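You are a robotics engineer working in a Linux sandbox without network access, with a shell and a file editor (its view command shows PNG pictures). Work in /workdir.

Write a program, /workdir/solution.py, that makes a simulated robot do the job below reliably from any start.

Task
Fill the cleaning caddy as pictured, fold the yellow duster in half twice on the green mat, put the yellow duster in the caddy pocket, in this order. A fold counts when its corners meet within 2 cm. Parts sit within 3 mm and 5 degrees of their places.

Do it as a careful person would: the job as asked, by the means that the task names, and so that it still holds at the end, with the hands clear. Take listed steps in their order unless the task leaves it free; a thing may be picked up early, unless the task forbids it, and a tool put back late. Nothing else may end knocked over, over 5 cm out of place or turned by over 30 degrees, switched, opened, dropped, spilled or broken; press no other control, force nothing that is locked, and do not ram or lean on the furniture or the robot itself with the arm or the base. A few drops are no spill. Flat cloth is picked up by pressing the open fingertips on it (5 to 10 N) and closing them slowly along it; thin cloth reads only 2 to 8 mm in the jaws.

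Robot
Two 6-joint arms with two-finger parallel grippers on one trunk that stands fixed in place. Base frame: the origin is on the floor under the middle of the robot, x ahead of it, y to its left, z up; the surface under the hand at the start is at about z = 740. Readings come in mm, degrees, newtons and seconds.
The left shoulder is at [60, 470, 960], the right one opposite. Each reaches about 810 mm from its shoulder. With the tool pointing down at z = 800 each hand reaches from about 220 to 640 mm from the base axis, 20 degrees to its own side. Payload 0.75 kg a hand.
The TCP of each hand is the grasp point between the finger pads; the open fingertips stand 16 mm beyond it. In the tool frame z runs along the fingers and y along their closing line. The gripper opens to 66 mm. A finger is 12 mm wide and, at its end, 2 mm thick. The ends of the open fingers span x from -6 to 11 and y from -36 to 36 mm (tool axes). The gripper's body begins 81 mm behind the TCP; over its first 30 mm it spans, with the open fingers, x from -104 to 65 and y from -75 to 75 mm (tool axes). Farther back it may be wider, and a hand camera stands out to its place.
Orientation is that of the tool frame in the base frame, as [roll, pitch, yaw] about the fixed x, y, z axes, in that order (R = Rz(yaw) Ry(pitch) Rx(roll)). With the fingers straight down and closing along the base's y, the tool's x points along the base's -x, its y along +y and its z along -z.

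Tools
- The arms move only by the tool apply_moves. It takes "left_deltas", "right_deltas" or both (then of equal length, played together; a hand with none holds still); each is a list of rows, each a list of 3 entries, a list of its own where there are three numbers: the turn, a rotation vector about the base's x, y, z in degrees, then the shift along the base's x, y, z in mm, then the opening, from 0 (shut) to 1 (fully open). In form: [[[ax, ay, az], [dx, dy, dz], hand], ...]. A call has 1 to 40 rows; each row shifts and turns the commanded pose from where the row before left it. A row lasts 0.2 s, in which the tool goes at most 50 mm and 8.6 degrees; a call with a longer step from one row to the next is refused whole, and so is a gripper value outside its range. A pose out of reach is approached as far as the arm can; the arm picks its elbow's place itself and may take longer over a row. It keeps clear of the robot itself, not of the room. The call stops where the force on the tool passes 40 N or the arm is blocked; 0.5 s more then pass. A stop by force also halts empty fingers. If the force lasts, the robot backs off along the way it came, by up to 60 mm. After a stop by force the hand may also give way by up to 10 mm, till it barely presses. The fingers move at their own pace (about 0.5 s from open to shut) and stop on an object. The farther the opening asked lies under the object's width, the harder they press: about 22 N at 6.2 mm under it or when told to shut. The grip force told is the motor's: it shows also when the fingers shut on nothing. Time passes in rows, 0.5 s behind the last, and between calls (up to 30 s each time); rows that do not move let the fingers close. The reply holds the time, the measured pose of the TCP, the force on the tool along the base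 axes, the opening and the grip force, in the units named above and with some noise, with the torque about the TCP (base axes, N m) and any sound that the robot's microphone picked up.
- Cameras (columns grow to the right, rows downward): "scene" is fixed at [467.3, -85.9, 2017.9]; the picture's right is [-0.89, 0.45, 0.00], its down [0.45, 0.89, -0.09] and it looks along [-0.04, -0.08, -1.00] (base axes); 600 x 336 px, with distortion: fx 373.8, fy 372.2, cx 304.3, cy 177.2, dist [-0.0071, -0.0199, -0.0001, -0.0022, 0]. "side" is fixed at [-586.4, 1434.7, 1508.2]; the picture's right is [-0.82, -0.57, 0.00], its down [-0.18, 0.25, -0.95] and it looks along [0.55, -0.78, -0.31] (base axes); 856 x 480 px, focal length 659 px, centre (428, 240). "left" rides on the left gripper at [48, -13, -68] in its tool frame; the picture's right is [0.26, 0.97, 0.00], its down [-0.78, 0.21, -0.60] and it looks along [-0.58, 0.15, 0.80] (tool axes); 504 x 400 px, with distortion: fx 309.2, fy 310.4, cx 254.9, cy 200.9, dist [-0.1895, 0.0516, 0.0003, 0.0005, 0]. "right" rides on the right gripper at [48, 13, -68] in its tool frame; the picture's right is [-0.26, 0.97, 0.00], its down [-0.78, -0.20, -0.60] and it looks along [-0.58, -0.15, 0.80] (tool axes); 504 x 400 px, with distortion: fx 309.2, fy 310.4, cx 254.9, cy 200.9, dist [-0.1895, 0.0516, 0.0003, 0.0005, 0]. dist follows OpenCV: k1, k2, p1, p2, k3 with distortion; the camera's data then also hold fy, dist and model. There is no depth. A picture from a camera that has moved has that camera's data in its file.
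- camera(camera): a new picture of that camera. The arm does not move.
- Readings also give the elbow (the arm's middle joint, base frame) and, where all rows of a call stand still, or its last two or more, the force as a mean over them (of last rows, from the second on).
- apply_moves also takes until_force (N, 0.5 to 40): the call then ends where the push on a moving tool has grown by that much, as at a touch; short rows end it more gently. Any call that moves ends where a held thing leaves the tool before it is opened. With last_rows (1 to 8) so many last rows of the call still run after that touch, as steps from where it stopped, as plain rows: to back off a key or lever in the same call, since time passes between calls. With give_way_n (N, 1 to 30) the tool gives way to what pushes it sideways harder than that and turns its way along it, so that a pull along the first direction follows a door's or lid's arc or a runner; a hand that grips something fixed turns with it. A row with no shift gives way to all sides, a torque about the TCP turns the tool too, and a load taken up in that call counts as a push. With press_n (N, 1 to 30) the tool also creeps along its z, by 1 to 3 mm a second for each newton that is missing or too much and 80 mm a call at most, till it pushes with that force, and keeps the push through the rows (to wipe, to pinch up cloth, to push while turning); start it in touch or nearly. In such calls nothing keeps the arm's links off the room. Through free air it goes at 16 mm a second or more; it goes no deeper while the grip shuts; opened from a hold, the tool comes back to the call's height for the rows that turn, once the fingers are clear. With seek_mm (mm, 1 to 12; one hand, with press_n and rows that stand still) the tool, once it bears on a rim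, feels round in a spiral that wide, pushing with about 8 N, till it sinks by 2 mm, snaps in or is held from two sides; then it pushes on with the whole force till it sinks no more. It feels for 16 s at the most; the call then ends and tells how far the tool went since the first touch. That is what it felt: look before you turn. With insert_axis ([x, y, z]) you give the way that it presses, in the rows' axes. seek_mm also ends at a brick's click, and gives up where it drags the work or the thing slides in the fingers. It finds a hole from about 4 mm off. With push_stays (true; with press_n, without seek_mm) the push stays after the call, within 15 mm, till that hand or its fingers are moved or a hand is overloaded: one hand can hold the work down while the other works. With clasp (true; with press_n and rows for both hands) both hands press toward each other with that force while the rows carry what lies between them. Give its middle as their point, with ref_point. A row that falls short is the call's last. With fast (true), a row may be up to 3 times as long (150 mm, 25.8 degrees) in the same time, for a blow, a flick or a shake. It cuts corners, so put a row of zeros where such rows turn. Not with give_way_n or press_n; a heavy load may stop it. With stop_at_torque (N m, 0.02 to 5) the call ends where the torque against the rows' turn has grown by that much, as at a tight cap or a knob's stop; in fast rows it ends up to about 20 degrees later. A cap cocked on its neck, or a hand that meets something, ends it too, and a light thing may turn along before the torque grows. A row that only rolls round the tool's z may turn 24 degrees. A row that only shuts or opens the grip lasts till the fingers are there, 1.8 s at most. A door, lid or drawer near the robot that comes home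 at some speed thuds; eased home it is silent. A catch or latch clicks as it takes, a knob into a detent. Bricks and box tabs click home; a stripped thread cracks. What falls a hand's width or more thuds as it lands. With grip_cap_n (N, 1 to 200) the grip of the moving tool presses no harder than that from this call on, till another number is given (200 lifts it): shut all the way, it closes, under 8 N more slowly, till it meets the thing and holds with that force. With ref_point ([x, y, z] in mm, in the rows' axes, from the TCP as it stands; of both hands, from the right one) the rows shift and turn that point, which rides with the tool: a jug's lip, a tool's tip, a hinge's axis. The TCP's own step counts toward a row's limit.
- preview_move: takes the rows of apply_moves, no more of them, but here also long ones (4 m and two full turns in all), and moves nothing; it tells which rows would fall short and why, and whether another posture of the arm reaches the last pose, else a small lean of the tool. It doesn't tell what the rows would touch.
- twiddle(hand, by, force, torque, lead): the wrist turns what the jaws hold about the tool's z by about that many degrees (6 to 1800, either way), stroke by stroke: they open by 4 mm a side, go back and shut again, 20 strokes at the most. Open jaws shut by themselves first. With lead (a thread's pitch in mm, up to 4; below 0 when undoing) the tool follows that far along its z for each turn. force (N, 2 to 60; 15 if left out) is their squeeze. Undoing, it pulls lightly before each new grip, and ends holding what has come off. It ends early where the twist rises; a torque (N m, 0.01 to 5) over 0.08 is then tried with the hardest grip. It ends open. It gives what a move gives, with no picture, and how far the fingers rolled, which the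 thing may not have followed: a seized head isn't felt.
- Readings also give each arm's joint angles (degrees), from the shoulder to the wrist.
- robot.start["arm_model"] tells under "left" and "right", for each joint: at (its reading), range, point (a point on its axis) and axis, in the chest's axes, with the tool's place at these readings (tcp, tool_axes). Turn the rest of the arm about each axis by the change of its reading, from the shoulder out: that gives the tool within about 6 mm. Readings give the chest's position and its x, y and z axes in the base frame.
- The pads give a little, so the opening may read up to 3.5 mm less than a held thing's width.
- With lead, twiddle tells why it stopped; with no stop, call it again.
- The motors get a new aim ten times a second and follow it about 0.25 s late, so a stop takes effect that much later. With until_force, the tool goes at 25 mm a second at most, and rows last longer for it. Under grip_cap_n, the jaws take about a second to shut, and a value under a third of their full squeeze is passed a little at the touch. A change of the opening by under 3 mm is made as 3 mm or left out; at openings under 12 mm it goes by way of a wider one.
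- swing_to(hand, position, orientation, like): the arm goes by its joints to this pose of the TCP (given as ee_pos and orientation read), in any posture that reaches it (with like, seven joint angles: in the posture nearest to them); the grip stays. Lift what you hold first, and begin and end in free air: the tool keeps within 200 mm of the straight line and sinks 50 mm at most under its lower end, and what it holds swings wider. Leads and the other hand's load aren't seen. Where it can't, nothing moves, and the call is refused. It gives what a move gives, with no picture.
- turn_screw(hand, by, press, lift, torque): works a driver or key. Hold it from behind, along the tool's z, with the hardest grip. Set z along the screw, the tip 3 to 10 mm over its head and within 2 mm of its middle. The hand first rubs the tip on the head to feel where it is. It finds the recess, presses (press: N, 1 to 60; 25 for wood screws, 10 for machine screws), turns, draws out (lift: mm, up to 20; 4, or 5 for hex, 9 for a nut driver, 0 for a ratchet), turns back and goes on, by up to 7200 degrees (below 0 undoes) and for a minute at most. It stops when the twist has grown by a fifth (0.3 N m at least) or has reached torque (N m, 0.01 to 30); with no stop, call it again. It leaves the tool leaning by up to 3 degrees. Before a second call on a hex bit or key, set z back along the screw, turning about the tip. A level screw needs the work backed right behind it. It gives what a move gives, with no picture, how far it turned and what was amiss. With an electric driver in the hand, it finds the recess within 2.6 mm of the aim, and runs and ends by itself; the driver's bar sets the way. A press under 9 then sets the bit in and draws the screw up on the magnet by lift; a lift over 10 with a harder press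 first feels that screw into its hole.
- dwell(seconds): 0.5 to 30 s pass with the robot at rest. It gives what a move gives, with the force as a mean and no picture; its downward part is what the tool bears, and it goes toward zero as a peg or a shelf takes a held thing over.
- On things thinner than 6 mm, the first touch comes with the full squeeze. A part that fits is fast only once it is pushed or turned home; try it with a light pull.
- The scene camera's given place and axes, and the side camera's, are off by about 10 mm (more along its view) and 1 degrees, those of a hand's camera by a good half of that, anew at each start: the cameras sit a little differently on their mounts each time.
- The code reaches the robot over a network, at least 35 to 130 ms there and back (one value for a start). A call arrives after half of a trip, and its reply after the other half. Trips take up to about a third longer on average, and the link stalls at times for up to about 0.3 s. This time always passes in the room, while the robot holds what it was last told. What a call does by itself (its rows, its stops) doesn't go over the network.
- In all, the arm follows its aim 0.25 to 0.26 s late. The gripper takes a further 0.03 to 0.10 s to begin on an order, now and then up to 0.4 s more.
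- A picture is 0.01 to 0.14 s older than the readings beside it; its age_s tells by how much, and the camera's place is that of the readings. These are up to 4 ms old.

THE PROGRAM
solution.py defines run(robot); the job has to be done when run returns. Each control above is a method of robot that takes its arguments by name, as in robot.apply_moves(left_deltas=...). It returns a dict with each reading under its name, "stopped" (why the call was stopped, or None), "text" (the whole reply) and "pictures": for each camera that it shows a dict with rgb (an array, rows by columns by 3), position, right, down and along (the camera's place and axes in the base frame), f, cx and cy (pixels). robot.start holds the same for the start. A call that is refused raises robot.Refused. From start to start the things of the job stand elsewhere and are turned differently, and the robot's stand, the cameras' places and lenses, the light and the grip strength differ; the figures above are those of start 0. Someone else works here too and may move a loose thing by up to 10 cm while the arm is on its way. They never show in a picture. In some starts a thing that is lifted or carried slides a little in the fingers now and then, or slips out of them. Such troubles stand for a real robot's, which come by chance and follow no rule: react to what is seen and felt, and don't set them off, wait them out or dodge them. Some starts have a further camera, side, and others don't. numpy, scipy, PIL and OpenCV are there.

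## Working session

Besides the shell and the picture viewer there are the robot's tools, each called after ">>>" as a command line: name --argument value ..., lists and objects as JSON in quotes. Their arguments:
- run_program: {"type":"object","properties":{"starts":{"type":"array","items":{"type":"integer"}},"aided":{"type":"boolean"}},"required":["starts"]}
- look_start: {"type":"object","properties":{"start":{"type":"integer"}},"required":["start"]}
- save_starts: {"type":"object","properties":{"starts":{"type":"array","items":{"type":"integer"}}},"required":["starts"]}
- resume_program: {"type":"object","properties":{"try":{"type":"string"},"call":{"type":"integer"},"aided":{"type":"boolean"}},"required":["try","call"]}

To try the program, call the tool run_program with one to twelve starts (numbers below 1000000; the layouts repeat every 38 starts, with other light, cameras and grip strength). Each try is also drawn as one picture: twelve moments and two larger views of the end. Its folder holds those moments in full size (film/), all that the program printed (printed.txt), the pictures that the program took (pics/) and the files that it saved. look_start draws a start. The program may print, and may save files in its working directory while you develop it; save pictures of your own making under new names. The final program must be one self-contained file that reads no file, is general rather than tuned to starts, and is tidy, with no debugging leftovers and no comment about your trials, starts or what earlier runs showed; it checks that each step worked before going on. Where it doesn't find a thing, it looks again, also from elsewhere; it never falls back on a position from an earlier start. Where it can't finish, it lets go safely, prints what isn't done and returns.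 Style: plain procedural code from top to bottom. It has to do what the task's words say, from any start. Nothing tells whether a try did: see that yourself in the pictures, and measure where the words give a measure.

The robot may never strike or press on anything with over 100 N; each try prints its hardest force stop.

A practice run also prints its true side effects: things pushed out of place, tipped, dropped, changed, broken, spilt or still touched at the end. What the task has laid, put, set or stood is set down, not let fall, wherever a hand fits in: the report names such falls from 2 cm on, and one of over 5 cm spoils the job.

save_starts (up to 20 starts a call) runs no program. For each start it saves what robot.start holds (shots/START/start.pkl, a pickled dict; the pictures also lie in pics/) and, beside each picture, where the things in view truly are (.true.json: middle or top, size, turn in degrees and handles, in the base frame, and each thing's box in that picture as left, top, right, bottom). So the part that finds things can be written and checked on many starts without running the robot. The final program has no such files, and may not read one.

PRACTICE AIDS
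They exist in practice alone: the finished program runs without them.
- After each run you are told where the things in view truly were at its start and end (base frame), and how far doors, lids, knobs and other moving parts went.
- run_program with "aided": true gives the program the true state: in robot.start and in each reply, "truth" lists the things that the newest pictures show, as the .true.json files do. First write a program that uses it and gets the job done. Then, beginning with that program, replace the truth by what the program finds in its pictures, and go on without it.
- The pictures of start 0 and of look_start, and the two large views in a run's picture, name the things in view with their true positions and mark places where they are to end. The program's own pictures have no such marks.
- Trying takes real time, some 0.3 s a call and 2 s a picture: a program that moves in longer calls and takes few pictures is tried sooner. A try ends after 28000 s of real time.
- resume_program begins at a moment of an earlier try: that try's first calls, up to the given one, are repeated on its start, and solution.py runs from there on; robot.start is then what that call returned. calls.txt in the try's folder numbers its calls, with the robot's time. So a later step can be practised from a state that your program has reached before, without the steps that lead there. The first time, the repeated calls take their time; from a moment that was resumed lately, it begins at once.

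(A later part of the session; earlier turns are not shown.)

```bash
cd /workdir; ls; wc -l src/*.py; cat build.sh; cat e21.py
```

```text
__pycache__
an2.py
b1.py
b2.py
b3.py
b4.py
build.sh
cad.py
cadgeo.pkl
dev.py
e1.py
e10.py
e11.py
e12.py
e13.py
e14.py
e15.py
e16.py
e17.py
e18.py
e19.py
e2.py
e20.py
e21.py
e3.py
e4.py
e5.py
e6.py
e7.py
e8.py
e9.py
ed.py
errfit.py
head.py
kin.py
mkhold.py
mont.py
pics
plot.py
poses0.pkl
poses41.pkl
poses49.pkl
poses66.pkl
poses97.pkl
runs
sheet.py
shots
solution.py
src
src_bak_ctx6
src_bak_ctx7
start0
t1.py
t_31.py
t_b.py
t_bias.py
t_bl.py
t_bx.py
t_c.py
t_cad.py
t_cad2.py
t_cal.py
t_cal2.py
t_ck.py
t_cl.py
t_col.py
t_col2.py
t_ctl.py
t_d.py
t_dr.py
t_drift.py
t_dry.py
t_e.py
t_el.py
t_ev.py
t_f.py
t_far.py
t_fs.py
t_g.py
t_hand.py
t_hold.py
t_hv.py
t_in.py
t_k.py
t_lead.py
t_leaf.py
t_ls.py
t_m.py
t_model.py
t_off.py
t_part.py
t_pk.py
t_plan.py
t_prof.py
t_prof2.py
t_prof3.py
t_q.py
t_r.py
t_r3.py
t_reach.py
t_rl.py
t_s.py
t_sd.py
t_sp.py
t_tip.py
t_tr.py
t_two.py
t_two2.py
t_u.py
t_v.py
t_x.py
t_z.py
v
vis.py
x_cloth.py
   350 src/p1_base.py
   131 src/p2_calib.py
   138 src/p3_room.py
   269 src/p4_parts.py
    81 src/p5_caddy.py
   123 src/p6_plan.py
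   184 src/p7_find.py
   364 src/p8_handle.py
   319 src/p9_cloth.py
   140 src/x_log.py
  2099 total
#!/bin/bash
# build.sh eN.py : experiment build;  build.sh : final build
cd /workdir
if [ -n "$1" ]; then cat src/p*.py src/x_log.py "$@" > solution.py; else cat src/p*.py > solution.py; fi
python3 -m py_compile solution.py && wc -l solution.py
STARTS = [1, 4, 14, 19, 20, 22, 7, 9, 13, 15, 16, 0]
RELEASES = [dict(h=9, end=25, shift=25, rise=8, open=50), dict(h=42, end=25, shift=25, rise=0, open=66), dict(h=62, end=30, shift=20, rise=0, open=66)]


def pat(bot, inset):
    station, outward = bot['laid']
    d = bot['duster']
    reach = d['outline'] @ outward
    apex = d['outline'][reach > reach.max() - 12].mean(0)
    point = at_height(apex + outward * (reach.max() - apex @ outward - inset), TABLE + 6 + 4)
    cost, plan = plan_stations(bot, {'right': [(point, heading(outward), 0, 0), (point + 50 * UP, heading(outward), 0, 10)]}, 10)
    p, R = pose_at(plan['right'][0])
    travel(bot, 'right', raised('right', p, R, p[2] + 50), obstacles(bot), gap=10)
    move(bot, 'right', p + 4 * UP, R, 6)
    play(bot, {'right': [pressing_aim(bot, 'right', p, R, f) for f in (0, 3, 6, 6, 6)]})
    say('pressed', corner_report(bot), tip_of(bot, 'right') - point)
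    move(bot, 'right', *raised('right', p, R, p[2] + 50), 6)
    say('patted', corner_report(bot))


def experiment(bot):
    k = STARTS.index(START)
    LIMIT[0] = 750
    CFG.update(RELEASES[k % 3], lean=5)
    say('cfg', *CFG.values())
    quick_bearings(bot)
    for name in PARTS:
        if name in ('fader grease pot', 'screen wipes pack', 'cleaning cassette box') or START == 14 and 'spray' in name:
            stow(bot, name)
    if tidy_duster(bot):
        for inset in (40, 22):
            pat(bot, inset)
        pocket = bot['caddy'][0] + bot['caddy'][1] @ POCKET
        inspect(bot, 'right', pocket + 70 * bot['laid'][1], facing('right', pocket), 150, obstacles(bot))
```

```bash
cd /workdir; cat src/p9_cloth.py
```

```text
# ---------------------------------------------------------------- handling the duster

JOINT_GIVE = np.array([.45, .28, .2, .2, .1, .2])  # degrees for each N m
PRESS, PINCH_GAP = 6.5, 41.
DUSTER_HALF = 141.
CORNER_BITE, HANGING = 46., 154.  # how far from its open corner the folded duster is held, and how far it then hangs down


def cloth_in_view(bot):
    """A level grid of points over the table, and at which of them the scene camera sees the duster's yellow."""
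    grid, view = ground((150, -750), (900, 400), 1., MAT_TOP + 3), look(bot, 'scene')
    rgb = sample(view['rgb'], project(view, grid))
    red, blue = ratios(rgb)
    yellow = (red > .97) & (blue < .47) & (rgb[..., 0] > 60)
    yellow &= rgb[..., 0] - rgb[..., 2] > .42 * np.percentile(np.r_[rgb[yellow, 0], 0], 70)
    mask = cv2.morphologyEx(np.uint8(yellow), cv2.MORPH_OPEN, np.ones((3, 3)))
    return grid, cv2.morphologyEx(mask, cv2.MORPH_CLOSE, np.ones((15, 15)))


def corners_of(outline):
    """The near left, near right, far right and far left corners of an outline."""
    angle = wrap(cv2.minAreaRect(np.float32(outline[:, :2]))[2], 90)
    reaches = [outline @ rot_z(angle + diagonal)[:, 0] for diagonal in (135, 225, 315, 45)]
    return np.array([outline[reach > reach.max() - 1.5].mean(0) for reach in reaches])


def see_duster(bot):
    """Note the duster's outline, corners and size, and the directions away from the robot and to the left along its edges."""
    park(bot, HANDS, obstacles(bot))
    grid, mask = cloth_in_view(bot)
    contour = max(cv2.findContours(mask, cv2.RETR_EXTERNAL, cv2.CHAIN_APPROX_NONE)[0], key=cv2.contourArea, default=[])
    if len(contour) < 200:
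        raise Trouble('the duster cannot be found')
    outline = grid[contour[:, 0, 1], contour[:, 0, 0]]
    corners = corners_of(outline)
    left = unit(corners[0] - corners[1] + corners[3] - corners[2])
    bot['duster'] = {'mask': mask, 'outline': outline, 'corners': corners, 'left': left, 'away': np.cross(left, UP),
                     'sides': norm(corners - np.roll(corners, 1, 0)), 'area': cv2.contourArea(contour)}
    say('seen', bot['duster']['sides'].round().astype(int), '%.3f' % (bot['duster']['area'] / 282 ** 2))  # DEV
    return bot['duster']


def fingertip(R):
    """The middle between the fingertips' lowest points, in the tool frame."""
    return np.multiply.outer(2.5 + 6 * np.clip(-4 * R[..., 2, 0], -1, 1), [1, 0, 0]) + [0, 0, 16]


def tip_of(bot, hand):
    p, R = pose(bot, hand)
    return p + R @ fingertip(R)


def pose_at(station):
    """The tool's pose at a station: the fingertips' point, the heading along which they close, the lean that way, tilt and roll."""
    towards, lean, tilt, roll = station.T[3:]
    R = rot_z(towards) @ rot_y(lean) @ tool_frame(-90, tilt, roll)
    return station[..., :3] - np.einsum('...ij,...j', R, fingertip(R)), R


def courses(hand, ways):
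    """Costs and stations, cheapest first, of taking a hand through these (point, heading, lean, leeway) with one tilt and roll."""
    holds = np.array([(tilt, roll) for roll in (0, 180) for tilt in range(-54, 55, 3)])
    total, stations, rolls = np.abs(holds[:, 0]) / 10, [], []
    for point, towards, lean, leeway in ways:
        changes = np.arange(-leeway, leeway + 1, 5)
        options = np.array([[(*point, towards, lean + change, *hold) for change in changes] for hold in holds])
        q = inverse(hand, *pose_at(options.reshape(-1, 7))).reshape(len(holds), -1, 6)
        room = np.minimum(q - JOINT_LOW, JOINT_HIGH - q).min(-1)
        costs = np.abs(changes) / 15 + 20 / np.maximum(room, 1) + (q[..., 5] / 120) ** 2 + (q[..., 3] / 70) ** 2
        costs[room < 3] = np.inf
        best = np.arange(len(holds)), costs.argmin(1)
        total += costs[best] / len(ways)
        stations.append(options[best])
        rolls.append(q[best][:, 5])
    total[np.abs(np.diff(rolls, axis=0)).max(0) > 150] = np.inf
    return [(total[i], np.array(stations)[:, i]) for i in np.argsort(total) if total[i] < np.inf]


def room_between(left, right):
    """How far apart the two hands stay at their stations."""
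    left, right = ([p + np.concatenate([finger_points(40), BODY[hand]]) @ R.T for p, R in zip(*pose_at(stations))]
                   for hand, stations in zip(HANDS, (left, right)))
    return min(cKDTree(a).query(b)[0].min() for a, b in zip(left, right))


def plan_stations(bot, ways, gap):
    """The cost of taking one or both hands along their ways, clear of things and of each other, and the stations for it."""
    solids, options = obstacles(bot), {hand: courses(hand, ways[hand]) for hand in ways}

    @cache
    def tightness(hand, i):
        poses = enumerate(zip(*pose_at(options[hand][i][1])))
        free = min(clearance(hand, p + 12 * UP, R, 15 if k else gap, solids) for k, (p, R) in poses)
        return 10 / free if free > 3 else np.inf

    best = (np.inf, None)
    for choice in sorted(product(*(range(len(found)) for found in options.values())),
                         key=lambda choice: sum(options[hand][i][0] for hand, i in zip(ways, choice))):
        total = sum(options[hand][i][0] for hand, i in zip(ways, choice))
        if total >= best[0]:
            break
        plan = {hand: options[hand][i][1] for hand, i in zip(ways, choice)}
        total += sum(tightness(hand, i) for hand, i in zip(ways, choice))
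        if len(plan) == 2 and total < best[0]:
            room = room_between(plan['left'], plan['right'])
            total += max(0, 60 - room) / 15 if room > 25 else np.inf
        if total < best[0]:
            best = (total, plan)
    return best


def lead(bot, plan, part=slice(None), pace=8.):
    """Lead one or both hands, in step, along a rounded line through a part of their stations."""
    stations = np.stack([plan[hand][part] for hand in plan], 1)
    for _ in range(3):
        cuts = np.stack([.75 * stations[:-1] + .25 * stations[1:], .25 * stations[:-1] + .75 * stations[1:]], 1)
        stations = np.concatenate([stations[:1], *cuts, stations[-1:]])
    lengths = np.r_[0, np.cumsum(norm(np.diff(stations[..., :4], axis=0)).max(1))]
    along = np.r_[steps(int(lengths[-1] / pace) + 1), 1, 1] * lengths[-1]
    follow(bot, {hand: inverse(hand, *pose_at(np.array([np.interp(along, lengths, column) for column in stations[:, i].T]).T))
                 for i, hand in enumerate(plan)})


def pressing_aim(bot, hand, p, R, force):
    """The command with which a hand at this pose bears straight down with a force."""
    q = reading_for(hand, p, R, bot[hand]['errors'])
    heights = [compose(forward(hand, q + step), (fingertip(R), R))[0][2] for step in np.vstack([np.eye(6), np.zeros(6)]) / 100]
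    torques = force * np.degrees(heights[6] - np.array(heights[:6])) / 10
    leads = friction_leads(q)
    return q + np.where(np.arange(6) == 1, leads[1], leads.mean(0)) + JOINT_GIVE * torques


def pinch(bot, plan, gap, drift=np.zeros(7)):
    """Press the open fingertips on the cloth at their first stations and close them, while these change by a drift."""
    tools = {hand: pose_at(plan[hand][0]) for hand in plan}
    for hand, (p, R) in tools.items():
        travel(bot, hand, raised(hand, p, R, p[2] + 40), obstacles(bot), gap=gap)
    follow(bot, {hand: line(hand, pose(bot, hand), (p + 5 * UP, R), 8) for hand, (p, R) in tools.items()})
    for hand, (p, R) in tools.items():
        settle(bot, hand, p + 5 * UP, R, 1.5)
    stray = np.sum(cloth_in_view(bot)[1] > cv2.dilate(bot['duster']['mask'], np.ones((13, 13))))
    say('stray', stray)  # DEV
    if stray > 500:
        raise Trouble('the duster is not where it was')
    openings = np.r_[[gap] * 6, np.linspace(gap, 14, 8)[1:], [0] * 4]
    forces = PRESS * np.r_[0, .3, .6, [1] * 12, .4, 0]
    for _ in range(4):
        aims = {hand: [pressing_aim(bot, hand, *pose_at(plan[hand][0] + drift * (1 - opening / gap)), force)
                       for opening, force in zip(openings, forces)] for hand in plan}
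        try:
            play(bot, aims, {hand: openings / FULL_OPENING for hand in plan})
            break
        except Trouble as trouble:
            say('pinch stopped', trouble)  # DEV
            if 'left the tool' not in str(trouble):
                raise
        openings = np.minimum(openings, min(bot[hand]['gap'] for hand in plan))
    say('gaps', *[bot[h]['gap'] for h in plan])  # DEV
    for hand in plan:
        plan[hand][0] += drift


def check_pinch(bot, hand, layers):
    """A pleat of each layer adds to the opening."""
    if not .2 + 1.1 * layers < bot[hand]['gap'] < 12:
        raise Trouble(f'the {hand} hand has not got hold of the duster')


def draping(end, towards, lean):
    """The ways of a hand that trails hanging cloth along a heading and lays it down, till it is over a point."""
    return [(end - rot_z(towards)[:, 0] * back + up * UP, towards, 15 + (lean - 15) * share, 30)
            for back, up, share in ((196, 142, 0), (176, 120, 0), (112, 104, 0), (52, 60, .6), (12, 14, 1), (0, 11, 1))]


def release(bot, hands, away):
    follow(bot, {hand: [joints(bot, hand)] * 2 for hand in hands}, {hand: [.25, .4] for hand in hands})
    poses = {hand: pose(bot, hand) for hand in hands}
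    follow(bot, {hand: line(hand, (p, R), raised(hand, p + 15 * away, R, p[2] + 70), 8) for hand, (p, R) in poses.items()})


def edge_point(outline, near, inward, inset):
    """The point so far inside an outline, on the line through a point near its edge."""
    beside = outline[np.abs((outline - near) @ np.cross(UP, inward)) < 6]
    return near + inward * (np.min((beside - near) @ inward) + inset)


def halve(bot, points, layers, across, crease, towards):
    """Pinch the duster at two points, lift it till it hangs doubled, and lay it down with its crease at a place."""
    middle = (points['left'] + points['right']) / 2
    ways = {hand: [(p, across, 0, 0), (p + 125 * UP, across, 0, 30)]
            + draping(crease + rot_z(towards - across) @ at_height(p - middle, 0), towards, 25) for hand, p in points.items()}
    cost, plan = plan_stations(bot, ways, PINCH_GAP)
    if not plan:
        raise Trouble('the duster lies out of the reach of both hands')
    say('plan %.1f' % cost, *[plan[h][-1, 4:] for h in HANDS])  # DEV
    pinch(bot, plan, PINCH_GAP)
    for hand in HANDS:
        check_pinch(bot, hand, layers[hand])
    lead(bot, plan, slice(3), 9)
    lead(bot, plan, slice(2, None), 7)
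    release(bot, HANDS, rot_z(towards)[:, 0])


def fold_once(bot, duster):
    """Fold the duster so that its far half, whose edge bulges, lies underneath and shows as a lip."""
    middle, (x, y, _) = at_height(duster['corners'].mean(0), CLOTH_TOP), bot['mat']
    points = {hand: middle - SENSE[hand] * duster['left'] * (DUSTER_HALF - 9) for hand in HANDS}
    crease = np.array([max(435, x - 25), np.clip(-80, y - 45, y + 35), MAT_TOP])
    halve(bot, points, {'left': 1, 'right': 1}, heading(duster['away']), crease, -15)


def fold_again(bot, duster):
    """Fold the doubled duster: one hand pinches both layers at the lip, the other one the top layer near the crease."""
    lip, (x, y, _) = edge_point(duster['outline'], duster['corners'][:2].mean(0), duster['away'], 5), bot['mat']
    points = {'left': at_height(lip, MAT_TOP + 2), 'right': at_height(edge_point(duster['outline'], lip, -duster['away'], 30), MAT_TOP + 4)}
    crease = np.array([max(410, x - 25), np.clip(-100, y - 65, y + 110), MAT_TOP])
    halve(bot, points, {'left': 2, 'right': 1}, heading(duster['left']), crease, 20)


def over_parts(bot, point):
    """A point, raised till the folded duster that hangs from it is clear of the parts."""
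    tops = [p + R[:, 2] * height_of(PARTS[name]) for name, (p, R) in bot['parts'].items()]
    return at_height(point, max([point[2]] + [top[2] + HANGING + 25 - norm((top - point)[:2]) for top in tops]))


def plan_pocketing(bot, held, outward, gap):
    """Stations for pinching the folded duster's open corner, carrying it hanging and laying it along a diagonal of the pocket."""
    pocket, across, best = bot['caddy'][0] + bot['caddy'][1] @ POCKET, heading(outward), (np.inf, None)
    lifted = held - outward * 90 + (HANGING + 20) * UP
    lifting = [(held + outward * gap / 2, across, CFG['lean'], 0), (held - outward * 25 + 70 * UP, across, 0, 30), (lifted, across, 0, 30)]
    for askew in (0, -12, 12):
        for diagonal, side in product((45, 135, 225, 315), (1, -1)):
            towards = heading(bot['caddy'][1][:, 0]) + diagonal + askew
            swing, along = wrap(towards + 90 * (1 - side) - across), rot_z(towards)[:, 0]
            laying = [(pocket + along * ahead + up * UP, across + swing, side * lean, 35) for ahead, up, lean in
                      ((-102, 209, 0), (-100, 174, 0), (-93, 142, 10), (-40, 120, 15), (23, 65, .8 * CFG['end']), (50 - CFG['h'] / 3, 7 + CFG['h'], CFG['end']), (60 - CFG['h'] / 3, CFG['h'], CFG['end']))]
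            carrying = [(over_parts(bot, lifted + (laying[0][0] - lifted) * share), across + swing * share, 0, 35)
                        for share in (.2, .4, .6, .8)]
            cost, plan = plan_stations(bot, {'right': lifting + carrying + laying}, gap)
            best = min(best, (cost + abs(swing) / 90 + 2 * (side < 0), plan), key=lambda option: option[0])
        if best[1]:
            return best[1]
    raise Trouble('the pocket is out of reach')


def lay_back(bot, plan, outward):
    """Undo the first lift of the folded duster's corner."""
    lead(bot, {'right': plan['right'][1::-1] + np.r_[6 * UP, 0, 0, 0, 0]})
    drop_corner(bot, outward)


def drop_corner(bot, outward):
    """Open the right hand so that its outer finger leaves the pleated corner room to unfold."""
    p, R = pose(bot, 'right')
    aside = p + outward * CFG['shift'] + CFG['rise'] * UP
    follow(bot, {'right': [inverse('right', p + (aside - p) * share, R) for share in (.6, 1, 1)]}, {'right': [CFG['open'] / FULL_OPENING]})
    move(bot, 'right', *raised('right', aside, R, aside[2] + 70), 8)


def put_in_pocket(bot, duster):
    """Carry the folded duster by all four corners, so that they stay together."""
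    outward = unit(duster['left'] - duster['away'])
    reach = duster['outline'] @ outward
    apex = duster['outline'][reach > reach.max() - 12].mean(0)
    held, gap = at_height(apex + outward * (reach.max() - apex @ outward - CFG['bite']), MAT_TOP + 3), CFG['bite'] + 10
    plan = plan_pocketing(bot, held, outward, gap)
    say('plan3', plan['right'][-1, 3:].round())  # DEV
    pinch(bot, plan, gap, np.r_[-outward * gap / 2, 0, CFG['drift'], 0, 0])
    check_pinch(bot, 'right', 2)
    lead(bot, plan, slice(2))
    view = look(bot, 'right')
    under = at_height(held, MAT_TOP) + ground((-25, -12), (1, 13), 4., 0) @ rot_z(heading(outward)).T
    left_behind = is_duster(sample(view['rgb'], project(view, under))).mean()
    say('under %.2f' % left_behind, (true_corners(bot)[:, 2] - 742).round())  # DEV
    if left_behind > .5:
        lay_back(bot, plan, outward)
        raise Trouble("the duster's lowest layer was not caught")
    lead(bot, plan, slice(1, 8), 10)
    lead(bot, plan, slice(7, None), 7)
    drop_corner(bot, unit(at_height(plan['right'][-1] - plan['right'][-2], 0)))
    bot['laid'] = plan['right'][-1], unit(at_height(plan['right'][-1] - plan['right'][-2], 0))  # DEV


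def is_in_pocket(bot, duster):
    p, R = bot['caddy']
    return np.abs((duster['outline'] - p) @ R - POCKET)[:, :2].max() < POCKET_HALF + 6


def free_hands(bot):
    """After a mishap: lower what the hands hold of the duster, let go and lift them."""
    low = [hand for hand in HANDS if norm(pose(bot, hand)[0] - parking_pose(hand)[0]) > 50]
    if low:
        release(bot, low, np.zeros(3))


def tidy_duster(bot):
    """Fold the duster and put it away, each time going by how large it looks; tells whether that worked."""
    mishap = False
    for _ in range(9):
        try:
            if mishap:
                free_hands(bot)
            duster, mishap = see_duster(bot), False
            say('R', corner_report(bot))  # DEV
            layers = 4 * DUSTER_HALF ** 2 / duster['area']
            if layers > 2.7 and is_in_pocket(bot, duster):
                return True
            TAG[0] = 'yellow duster %d' % (1 if layers < 1.4 else 2 if layers < 2.7 else 3)  # DEV
            (fold_once if layers < 1.4 else fold_again if layers < 2.7 else put_in_pocket)(bot, duster)
        except Trouble as trouble:
            print(f'{trouble}; trying again')
            say('TROUBLE', trouble)  # DEV
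            mishap = True
    return False


CFG = {'bite': 46, 'lean': 6, 'drift': 0, 'h': 9, 'end': 25, 'shift': 25, 'rise': 8, 'open': 50}
```

```bash
cd /workdir; cat src/p1_base.py
```

```text
"""Fill the cleaning caddy, fold the duster twice and lay it in the caddy's pocket.

Lengths are in mm and angles in degrees. A pose is a position and a rotation matrix in the base frame.
"""
from functools import cache
from itertools import product

import cv2
import numpy as np
from scipy.spatial import cKDTree
from scipy.spatial.transform import Rotation

# ---------------------------------------------------------------- the robot

HANDS = ('left', 'right')
SHOULDER = {'left': np.array([60., 470., 960.]), 'right': np.array([60., -470., 960.])}
SENSE = {'left': -1, 'right': 1}
UPPER_ARM, FOREARM, WRIST_TO_TCP = np.array([59.55, 0., 300.]), 300., 199.7
JOINT_LOW = np.array([-150., -45., 22., -100., 6., -168.])
JOINT_HIGH = np.array([150., 71.5, 165., 100., 120., 168.])
CAMERA_AT = {'left': np.array([47.3, -12.6, -67.]), 'right': np.array([47.5, 12.6, -68.6])}
CAMERA_TURN = {'left': [-31.155, -23.985, 72.43], 'right': [-25.677, -33.36, 100.8]}
FULL_OPENING = 66.
# The likely size of an arm's errors: its joints (6), its camera's place and turn (3 + 3), its foot's place and lean (3 + 2).
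ERROR_SPREAD = np.array([1., .4, .4, 2.5, 1.5, 2.5, 4, 4, 4, .35, .35, .1, 3.5, 3.5, 1.2, .3, .3])
UP = np.array([0., 0., 1.])
TABLE = 740.


class Trouble(Exception):
    """A step did not work."""


# ---------------------------------------------------------------- geometry

def rot_z(angle):
    c, s = np.cos(np.radians(angle)), np.sin(np.radians(angle))
    return np.array([[c, s, 0 * c], [-s, c, 0 * c], [0 * c, 0 * c, 0 * c + 1]]).T


def rot_y(angle):
    c, s = np.cos(np.radians(angle)), np.sin(np.radians(angle))
    return np.array([[c, 0 * c, -s], [0 * c, 0 * c + 1, 0 * c], [s, 0 * c, c]]).T


def turn(vector):
    return Rotation.from_rotvec(vector, degrees=True).as_matrix()


def turn_of(R):
    return Rotation.from_matrix(R).as_rotvec(degrees=True)


def norm(v):
    return np.sqrt(np.einsum('...i,...i', v, v))


def unit(v):
    return v / np.maximum(norm(v), 1e-9)[..., None]


def heading(v):
    return np.degrees(np.arctan2(v[1], v[0]))


def wrap(angle, period=360.):
    return (angle + period / 2) % period - period / 2


def at_height(p, z):
    return np.array([p[0], p[1], z])


def compose(outer, inner):
    return outer[0] + outer[1] @ inner[0], outer[1] @ inner[1]


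def invert(frame):
    return -frame[0] @ frame[1], frame[1].T


def refine(misfit, x, prior, spread, tolerance, noise):
    """One Gauss-Newton step on x; misfits well beyond the tolerance count for little."""
    now = misfit(x)
    slopes = np.array([(misfit(x + step) - now) * 1e3 for step in np.diag(spread) / 1e3]).reshape(len(x), -1)
    weighted = slopes / (1 + (now / tolerance) ** 2) / noise ** 2
    return x - spread * np.linalg.solve(weighted @ slopes.T + np.eye(len(x)), weighted @ now + (x - prior) / spread)


def tool_frame(towards, tilt=0., roll=0.):
    """Fingers down, leaning by tilt to point towards a heading; with no roll they close across that heading."""
    return rot_z(towards) @ rot_y(180 - tilt) @ rot_z(roll)


def forward(hand, q):
    """The tool's pose at these joint angles."""
    s = SENSE[hand]
    R = rot_z(s * q[0]) @ rot_y(q[1])
    p = SHOULDER[hand] + R @ UPPER_ARM
    R = R @ rot_y(q[2])
    p = p + R[:, 2] * FOREARM
    R = R @ rot_z(s * q[3]) @ rot_y(q[4]) @ rot_z(s * q[5])
    return p + R[:, 2] * WRIST_TO_TCP, R


def inverse(hand, p, R):
    """The joint angles, elbow up, for a pose or a list of poses; the arm is stretched towards a pose out of reach."""
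    s = SENSE[hand]
    x, y, z = (p - R[..., 2] * WRIST_TO_TCP - SHOULDER[hand]).T
    upper, crank = norm(UPPER_ARM), np.arctan2(UPPER_ARM[0], UPPER_ARM[2])
    bend = np.arccos(np.clip((x * x + y * y + z * z - upper ** 2 - FOREARM ** 2) / (2 * upper * FOREARM), -1, 1))
    lean = np.arctan2(np.hypot(x, y), z) - np.arctan2(FOREARM * np.sin(bend), upper + FOREARM * np.cos(bend))
    M = (np.swapaxes(R, -1, -2) @ rot_z(heading((x, y))) @ rot_y(np.degrees(lean + bend))).T
    return np.degrees([s * np.arctan2(y, x), lean - crank, bend + crank, s * np.arctan2(M[1, 2], M[0, 2]),
                       np.arccos(np.clip(M[2, 2], -1, 1)), s * np.arctan2(M[2, 1], -M[2, 0])]).T


def joint_room(hand, p, R):
    """By how many degrees the joints stay inside their comfortable range at this pose; below 0 if they don't."""
    q = inverse(hand, p, R)
    return np.minimum(q - JOINT_LOW, JOINT_HIGH - q).min(-1)


# ---------------------------------------------------------------- moving

def note_readings(bot, reply):
    for hand in HANDS:
        R = Rotation.from_euler('xyz', reply[hand + '_orientation'], degrees=True).as_matrix()
        bot[hand].update(read=inverse(hand, np.array(reply[hand + '_ee_pos']), R), gap=reply[hand + '_opening'],
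                         squeeze=reply[hand + '_grip_force'], force=np.array(reply[hand + '_wrist_force']))
    bot['stopped'] = reply['stopped']


def wake(robot):
    """The program's picture of the robot: for each arm its readings, its last command and its calibration."""
    bot = {'robot': robot, 'gains': {}}
    for hand in HANDS:
        bot[hand] = {'errors': 0 * ERROR_SPREAD, 'grip': 1., 'holds': None, 'load': (), 'width': 0.}
    note_readings(bot, robot.start)
    for hand in HANDS:
        anchor(bot, hand)
    return bot


def friction_leads(q):
    """How far each joint's command leads its reading while it turns backward and forward; the shoulder's load adds to it."""
    upper, fore, tool = np.sin(np.radians([q[1] + 11, q[1] + q[2], q[1] + q[2] + q[4]]))
    return np.array([[-.14, -.35 - 1.35 * upper - .7 * fore - .15 * tool, -.8, -.1, -.2, -.15],
                     [.14, -.05 - .35 * upper - .1 * tool, -.1, .1, .22, .15]])


def anchor(bot, hand):
    """Rows only shift the command, so set it outright, to where the hand is now."""
    arm = bot[hand]
    arm['aim'] = arm['read'] + friction_leads(arm['read']).mean(0)
    p, R = forward(hand, arm['aim'])
    angles = Rotation.from_matrix(R).as_euler('xyz', degrees=True)
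    try:
        note_readings(bot, bot['robot'].swing_to(hand=hand, position=p.tolist(), orientation=angles.tolist(),
                                                 like=np.insert(arm['read'], 2, 0).tolist()))
    except bot['robot'].Refused:
        arm['aim'] = arm['read']


def true_pose(hand, read, errors):
    p, R = forward(hand, read + errors[:6])
    lean = turn([*errors[15:], 0])
    return SHOULDER[hand] + errors[12:15] + lean @ (p - SHOULDER[hand]), lean @ R


def reading_for(hand, p, R, errors):
    lean = turn([*errors[15:], 0])
    return inverse(hand, SHOULDER[hand] + (p - SHOULDER[hand] - errors[12:15]) @ lean, lean.T @ R) - errors[:6]


def pose(bot, hand):
    return true_pose(hand, bot[hand]['read'], bot[hand]['errors'])


def joints(bot, hand):
    """The joint angles that would put a faultless arm's tool where this one's is."""
    return inverse(hand, *pose(bot, hand))


def steps(count):
    """Fractions of a way that start and end gently."""
    t = np.arange(1, count + 1) / count
    return t - .6 * np.sin(2 * np.pi * t) / (2 * np.pi)


def line(hand, start, end, pace=25.):
    """Joint angles, one set a row, along the straight way between two poses."""
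    (p, R), (p_end, R_end) = start, end
    spin = turn_of(R_end @ R.T)
    count = int(max(1, np.ceil(max(norm(p_end - p) / pace, norm(spin) / 5))))
    return [inverse(hand, p + (p_end - p) * t, turn(spin * t) @ R) for t in steps(count)]


def arc(hand, q, q_end, pace=28.):
    """Joint angles, one set a row, turning all joints evenly."""
    poses = [forward(hand, q + (q_end - q) * t) for t in np.linspace(0, 1, 7)]
    length = sum(norm(b[0] - a[0]) for a, b in zip(poses, poses[1:]))
    angle = sum(norm(turn_of(b[1] @ a[1].T)) for a, b in zip(poses, poses[1:]))
    return [q + (q_end - q) * t for t in steps(int(max(1, np.ceil(max(length / pace, angle / 12)))))]


def aims_for(hand, arm, path):
    """The commands that make the soft, sticking joints follow a path."""
    at, aim, aims = arm['read'].copy(), arm['aim'].copy(), []
    for q in path:
        wanted = reading_for(hand, *forward(hand, q), arm['errors'])
        moves, leads = np.abs(wanted - at) > .04, friction_leads(wanted)
        aim[moves] = (wanted + np.where(wanted > at, leads[1], leads[0]))[moves]
        at[moves] = wanted[moves]
        aims.append(aim.copy())
    return aims


def row_between(hand, q, q_next, grip):
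    (p, R), (p_next, R_next) = forward(hand, q), forward(hand, q_next)
    return [turn_of(R_next @ R.T).tolist(), (p_next - p).tolist(), float(grip)]


def astray(arm):
    """Whether an arm's joints are farther from their command than friction and a touch explain."""
    lead, leads = arm['aim'] - arm['read'], friction_leads(arm['read'])
    return np.max(np.maximum(lead - leads[1], leads[0] - lead) / [1, 1, 1, 2, 2, 2]) > 3


def play(bot, aims, grips=None):
    """Send lists of commanded joint angles, and of openings, to one or both arms."""
    count = max(len(a) for a in aims.values())
    rows, last = {hand: [] for hand in aims}, {hand: bot[hand]['aim'] for hand in aims}
    for i in range(count):
        goal = {hand: aims[hand][min(i, len(aims[hand]) - 1)] for hand in aims}
        whole = [row_between(hand, last[hand], goal[hand], 0) for hand in aims]
        parts = int(max(1, np.ceil(max(max(norm(spin) / 8, norm(shift) / 46) for spin, shift, _ in whole))))
        for hand in aims:
            if grips and hand in grips:
                bot[hand]['grip'] = grips[hand][min(i, len(grips[hand]) - 1)]
            between = np.linspace(last[hand], goal[hand], parts + 1)
            rows[hand] += [row_between(hand, a, b, bot[hand]['grip']) for a, b in zip(between, between[1:])]
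        last = goal
    for hand in aims:
        bot[hand]['aim'] = last[hand]
    for first in range(0, len(rows[hand]), 40):
        deltas = {hand + '_deltas': rows[hand][first:first + 40] for hand in aims}
        note_readings(bot, bot['robot'].apply_moves(**deltas))
        if bot['stopped']:
            break
    lost = [hand for hand in aims if bot['stopped'] or astray(bot[hand])]
    short = any(norm(forward(hand, last[hand])[0] - forward(hand, bot[hand]['read'])[0]) > 25 for hand in lost)
    reason = bot['stopped'] or short and 'an arm fell short of its goal'
    for hand in lost:
        say('   anchor', hand, bot[hand]['aim'] - bot[hand]['read'])  # DEV
        anchor(bot, hand)
    if reason:
        raise Trouble(reason)


def follow(bot, paths, grips=None):
    """Lead one or both arms along paths of joint angles."""
    play(bot, {hand: aims_for(hand, bot[hand], paths[hand]) for hand in paths}, grips)


def move(bot, hand, p, R, pace=25.):
    follow(bot, {hand: line(hand, pose(bot, hand), (p, R), pace)})


def settle(bot, hand, p, R, within, tries=3):
    """Nudge the joints until the tool is truly at this pose."""
    arm = bot[hand]
    for _ in range(tries):
        if norm(pose(bot, hand)[0] - p) < within:
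            return
        off = reading_for(hand, p, R, arm['errors']) - arm['read']
        lead, leads = arm['aim'] - arm['read'], friction_leads(arm['read'])
        lead = np.where(off > 0, np.maximum(lead, leads[1] - .1), np.minimum(lead, leads[0] + .1))
        play(bot, {hand: [np.where(np.abs(off) > [.05, .05, .08, .12, .12, .3], arm['read'] + off + lead, arm['aim'])]})


def set_grip(bot, hand, gap, rows=1):
    grips = np.linspace(bot[hand]['grip'], np.clip(gap / FULL_OPENING, 0, 1), rows + 1)[1:]
    play(bot, {hand: [bot[hand]['aim']] * rows}, {hand: grips})


# ---------------------------------------------------------------- seeing

def camera_pose(hand, read, errors):
    p, R = true_pose(hand, read, errors)
    return p + R @ (CAMERA_AT[hand] + errors[6:9]), R @ turn(errors[9:12]) @ turn(CAMERA_TURN[hand])


def place_camera(view, errors):
    p, R = true_pose(view['camera'], view['read'], errors)
    view['p'], view['R'] = camera_pose(view['camera'], view['read'], errors)
    view['mount'] = ((view['p'] - p) @ R, R.T @ view['R'])


def view_of(bot, camera, picture):
    axes = np.array([picture['right'], picture['down'], picture['along']], float).T
    rgb = cv2.GaussianBlur(picture['rgb'].astype(np.float32), (0, 0), .7) * bot['gains'].get(camera, 1)
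    view = {'camera': camera, 'rgb': rgb,
            'p': np.array(picture['position'], float), 'R': Rotation.from_matrix(axes).as_matrix(),
            'f': np.array([picture['f'], picture.get('fy', picture['f'])]),
            'c': np.array([picture['cx'], picture['cy']]), 'dist': np.array(picture.get('dist', np.zeros(5)), float)}
    if camera in HANDS:
        R = view['R'] @ turn(CAMERA_TURN[camera]).T
        view['read'] = inverse(camera, view['p'] - R @ CAMERA_AT[camera], R)
        view['gap'] = bot[camera]['gap']
        place_camera(view, bot[camera]['errors'])
    elif camera in bot:
        view['p'], view['R'] = bot[camera]
    return view


def look(bot, camera):
    return view_of(bot, camera, bot['robot'].camera(camera=camera)['pictures'][camera])


def project(view, points):
    """Pixels of points in the base frame; points far outside the view land far outside the picture."""
    local = (points - view['p']) @ view['R']
    x, y = (local[..., i] / np.maximum(local[..., 2], 1e-3) for i in (0, 1))
    r2 = np.minimum(x * x + y * y, 2.5)
    k1, k2, p1, p2, k3 = view['dist']
    gain = 1 + r2 * (k1 + r2 * (k2 + r2 * k3))
    bent = np.stack([x * gain + 2 * p1 * x * y + p2 * (r2 + 2 * x * x),
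                     y * gain + 2 * p2 * x * y + p1 * (r2 + 2 * y * y)], -1)
    return np.clip(bent * view['f'] + view['c'], -1e4, 1e4)


def rays(view, pixels):
    """Directions of pixels in the camera's axes."""
    K = np.array([[view['f'][0], 0, view['c'][0]], [0, view['f'][1], view['c'][1]], [0, 0, 1]])
    flat = cv2.undistortPointsIter(np.asarray(pixels, float).reshape(-1, 1, 2), K, view['dist'], None, None,
                                   (cv2.TERM_CRITERIA_COUNT, 20, 0))[:, 0]
    return np.c_[flat, np.ones(len(flat))]


def on_level(p, directions, z):
    return p + directions * ((z - p[2]) / np.minimum(directions[..., 2], -1e-3))[..., None]


def sample(image, pixels, outside=0.):
    """Values of an image at pixels of any shape."""
    flat = pixels.reshape(-1, 2).astype(np.float32)
    padded = np.concatenate([flat, np.zeros((-len(flat) % 1024, 2), np.float32)]).reshape(-1, 1024, 2)
    values = cv2.remap(image, padded, None, cv2.INTER_LINEAR, borderValue=(outside,) * 4)
    return values.reshape((-1,) + image.shape[2:])[:len(flat)].reshape(pixels.shape[:-1] + image.shape[2:])
```

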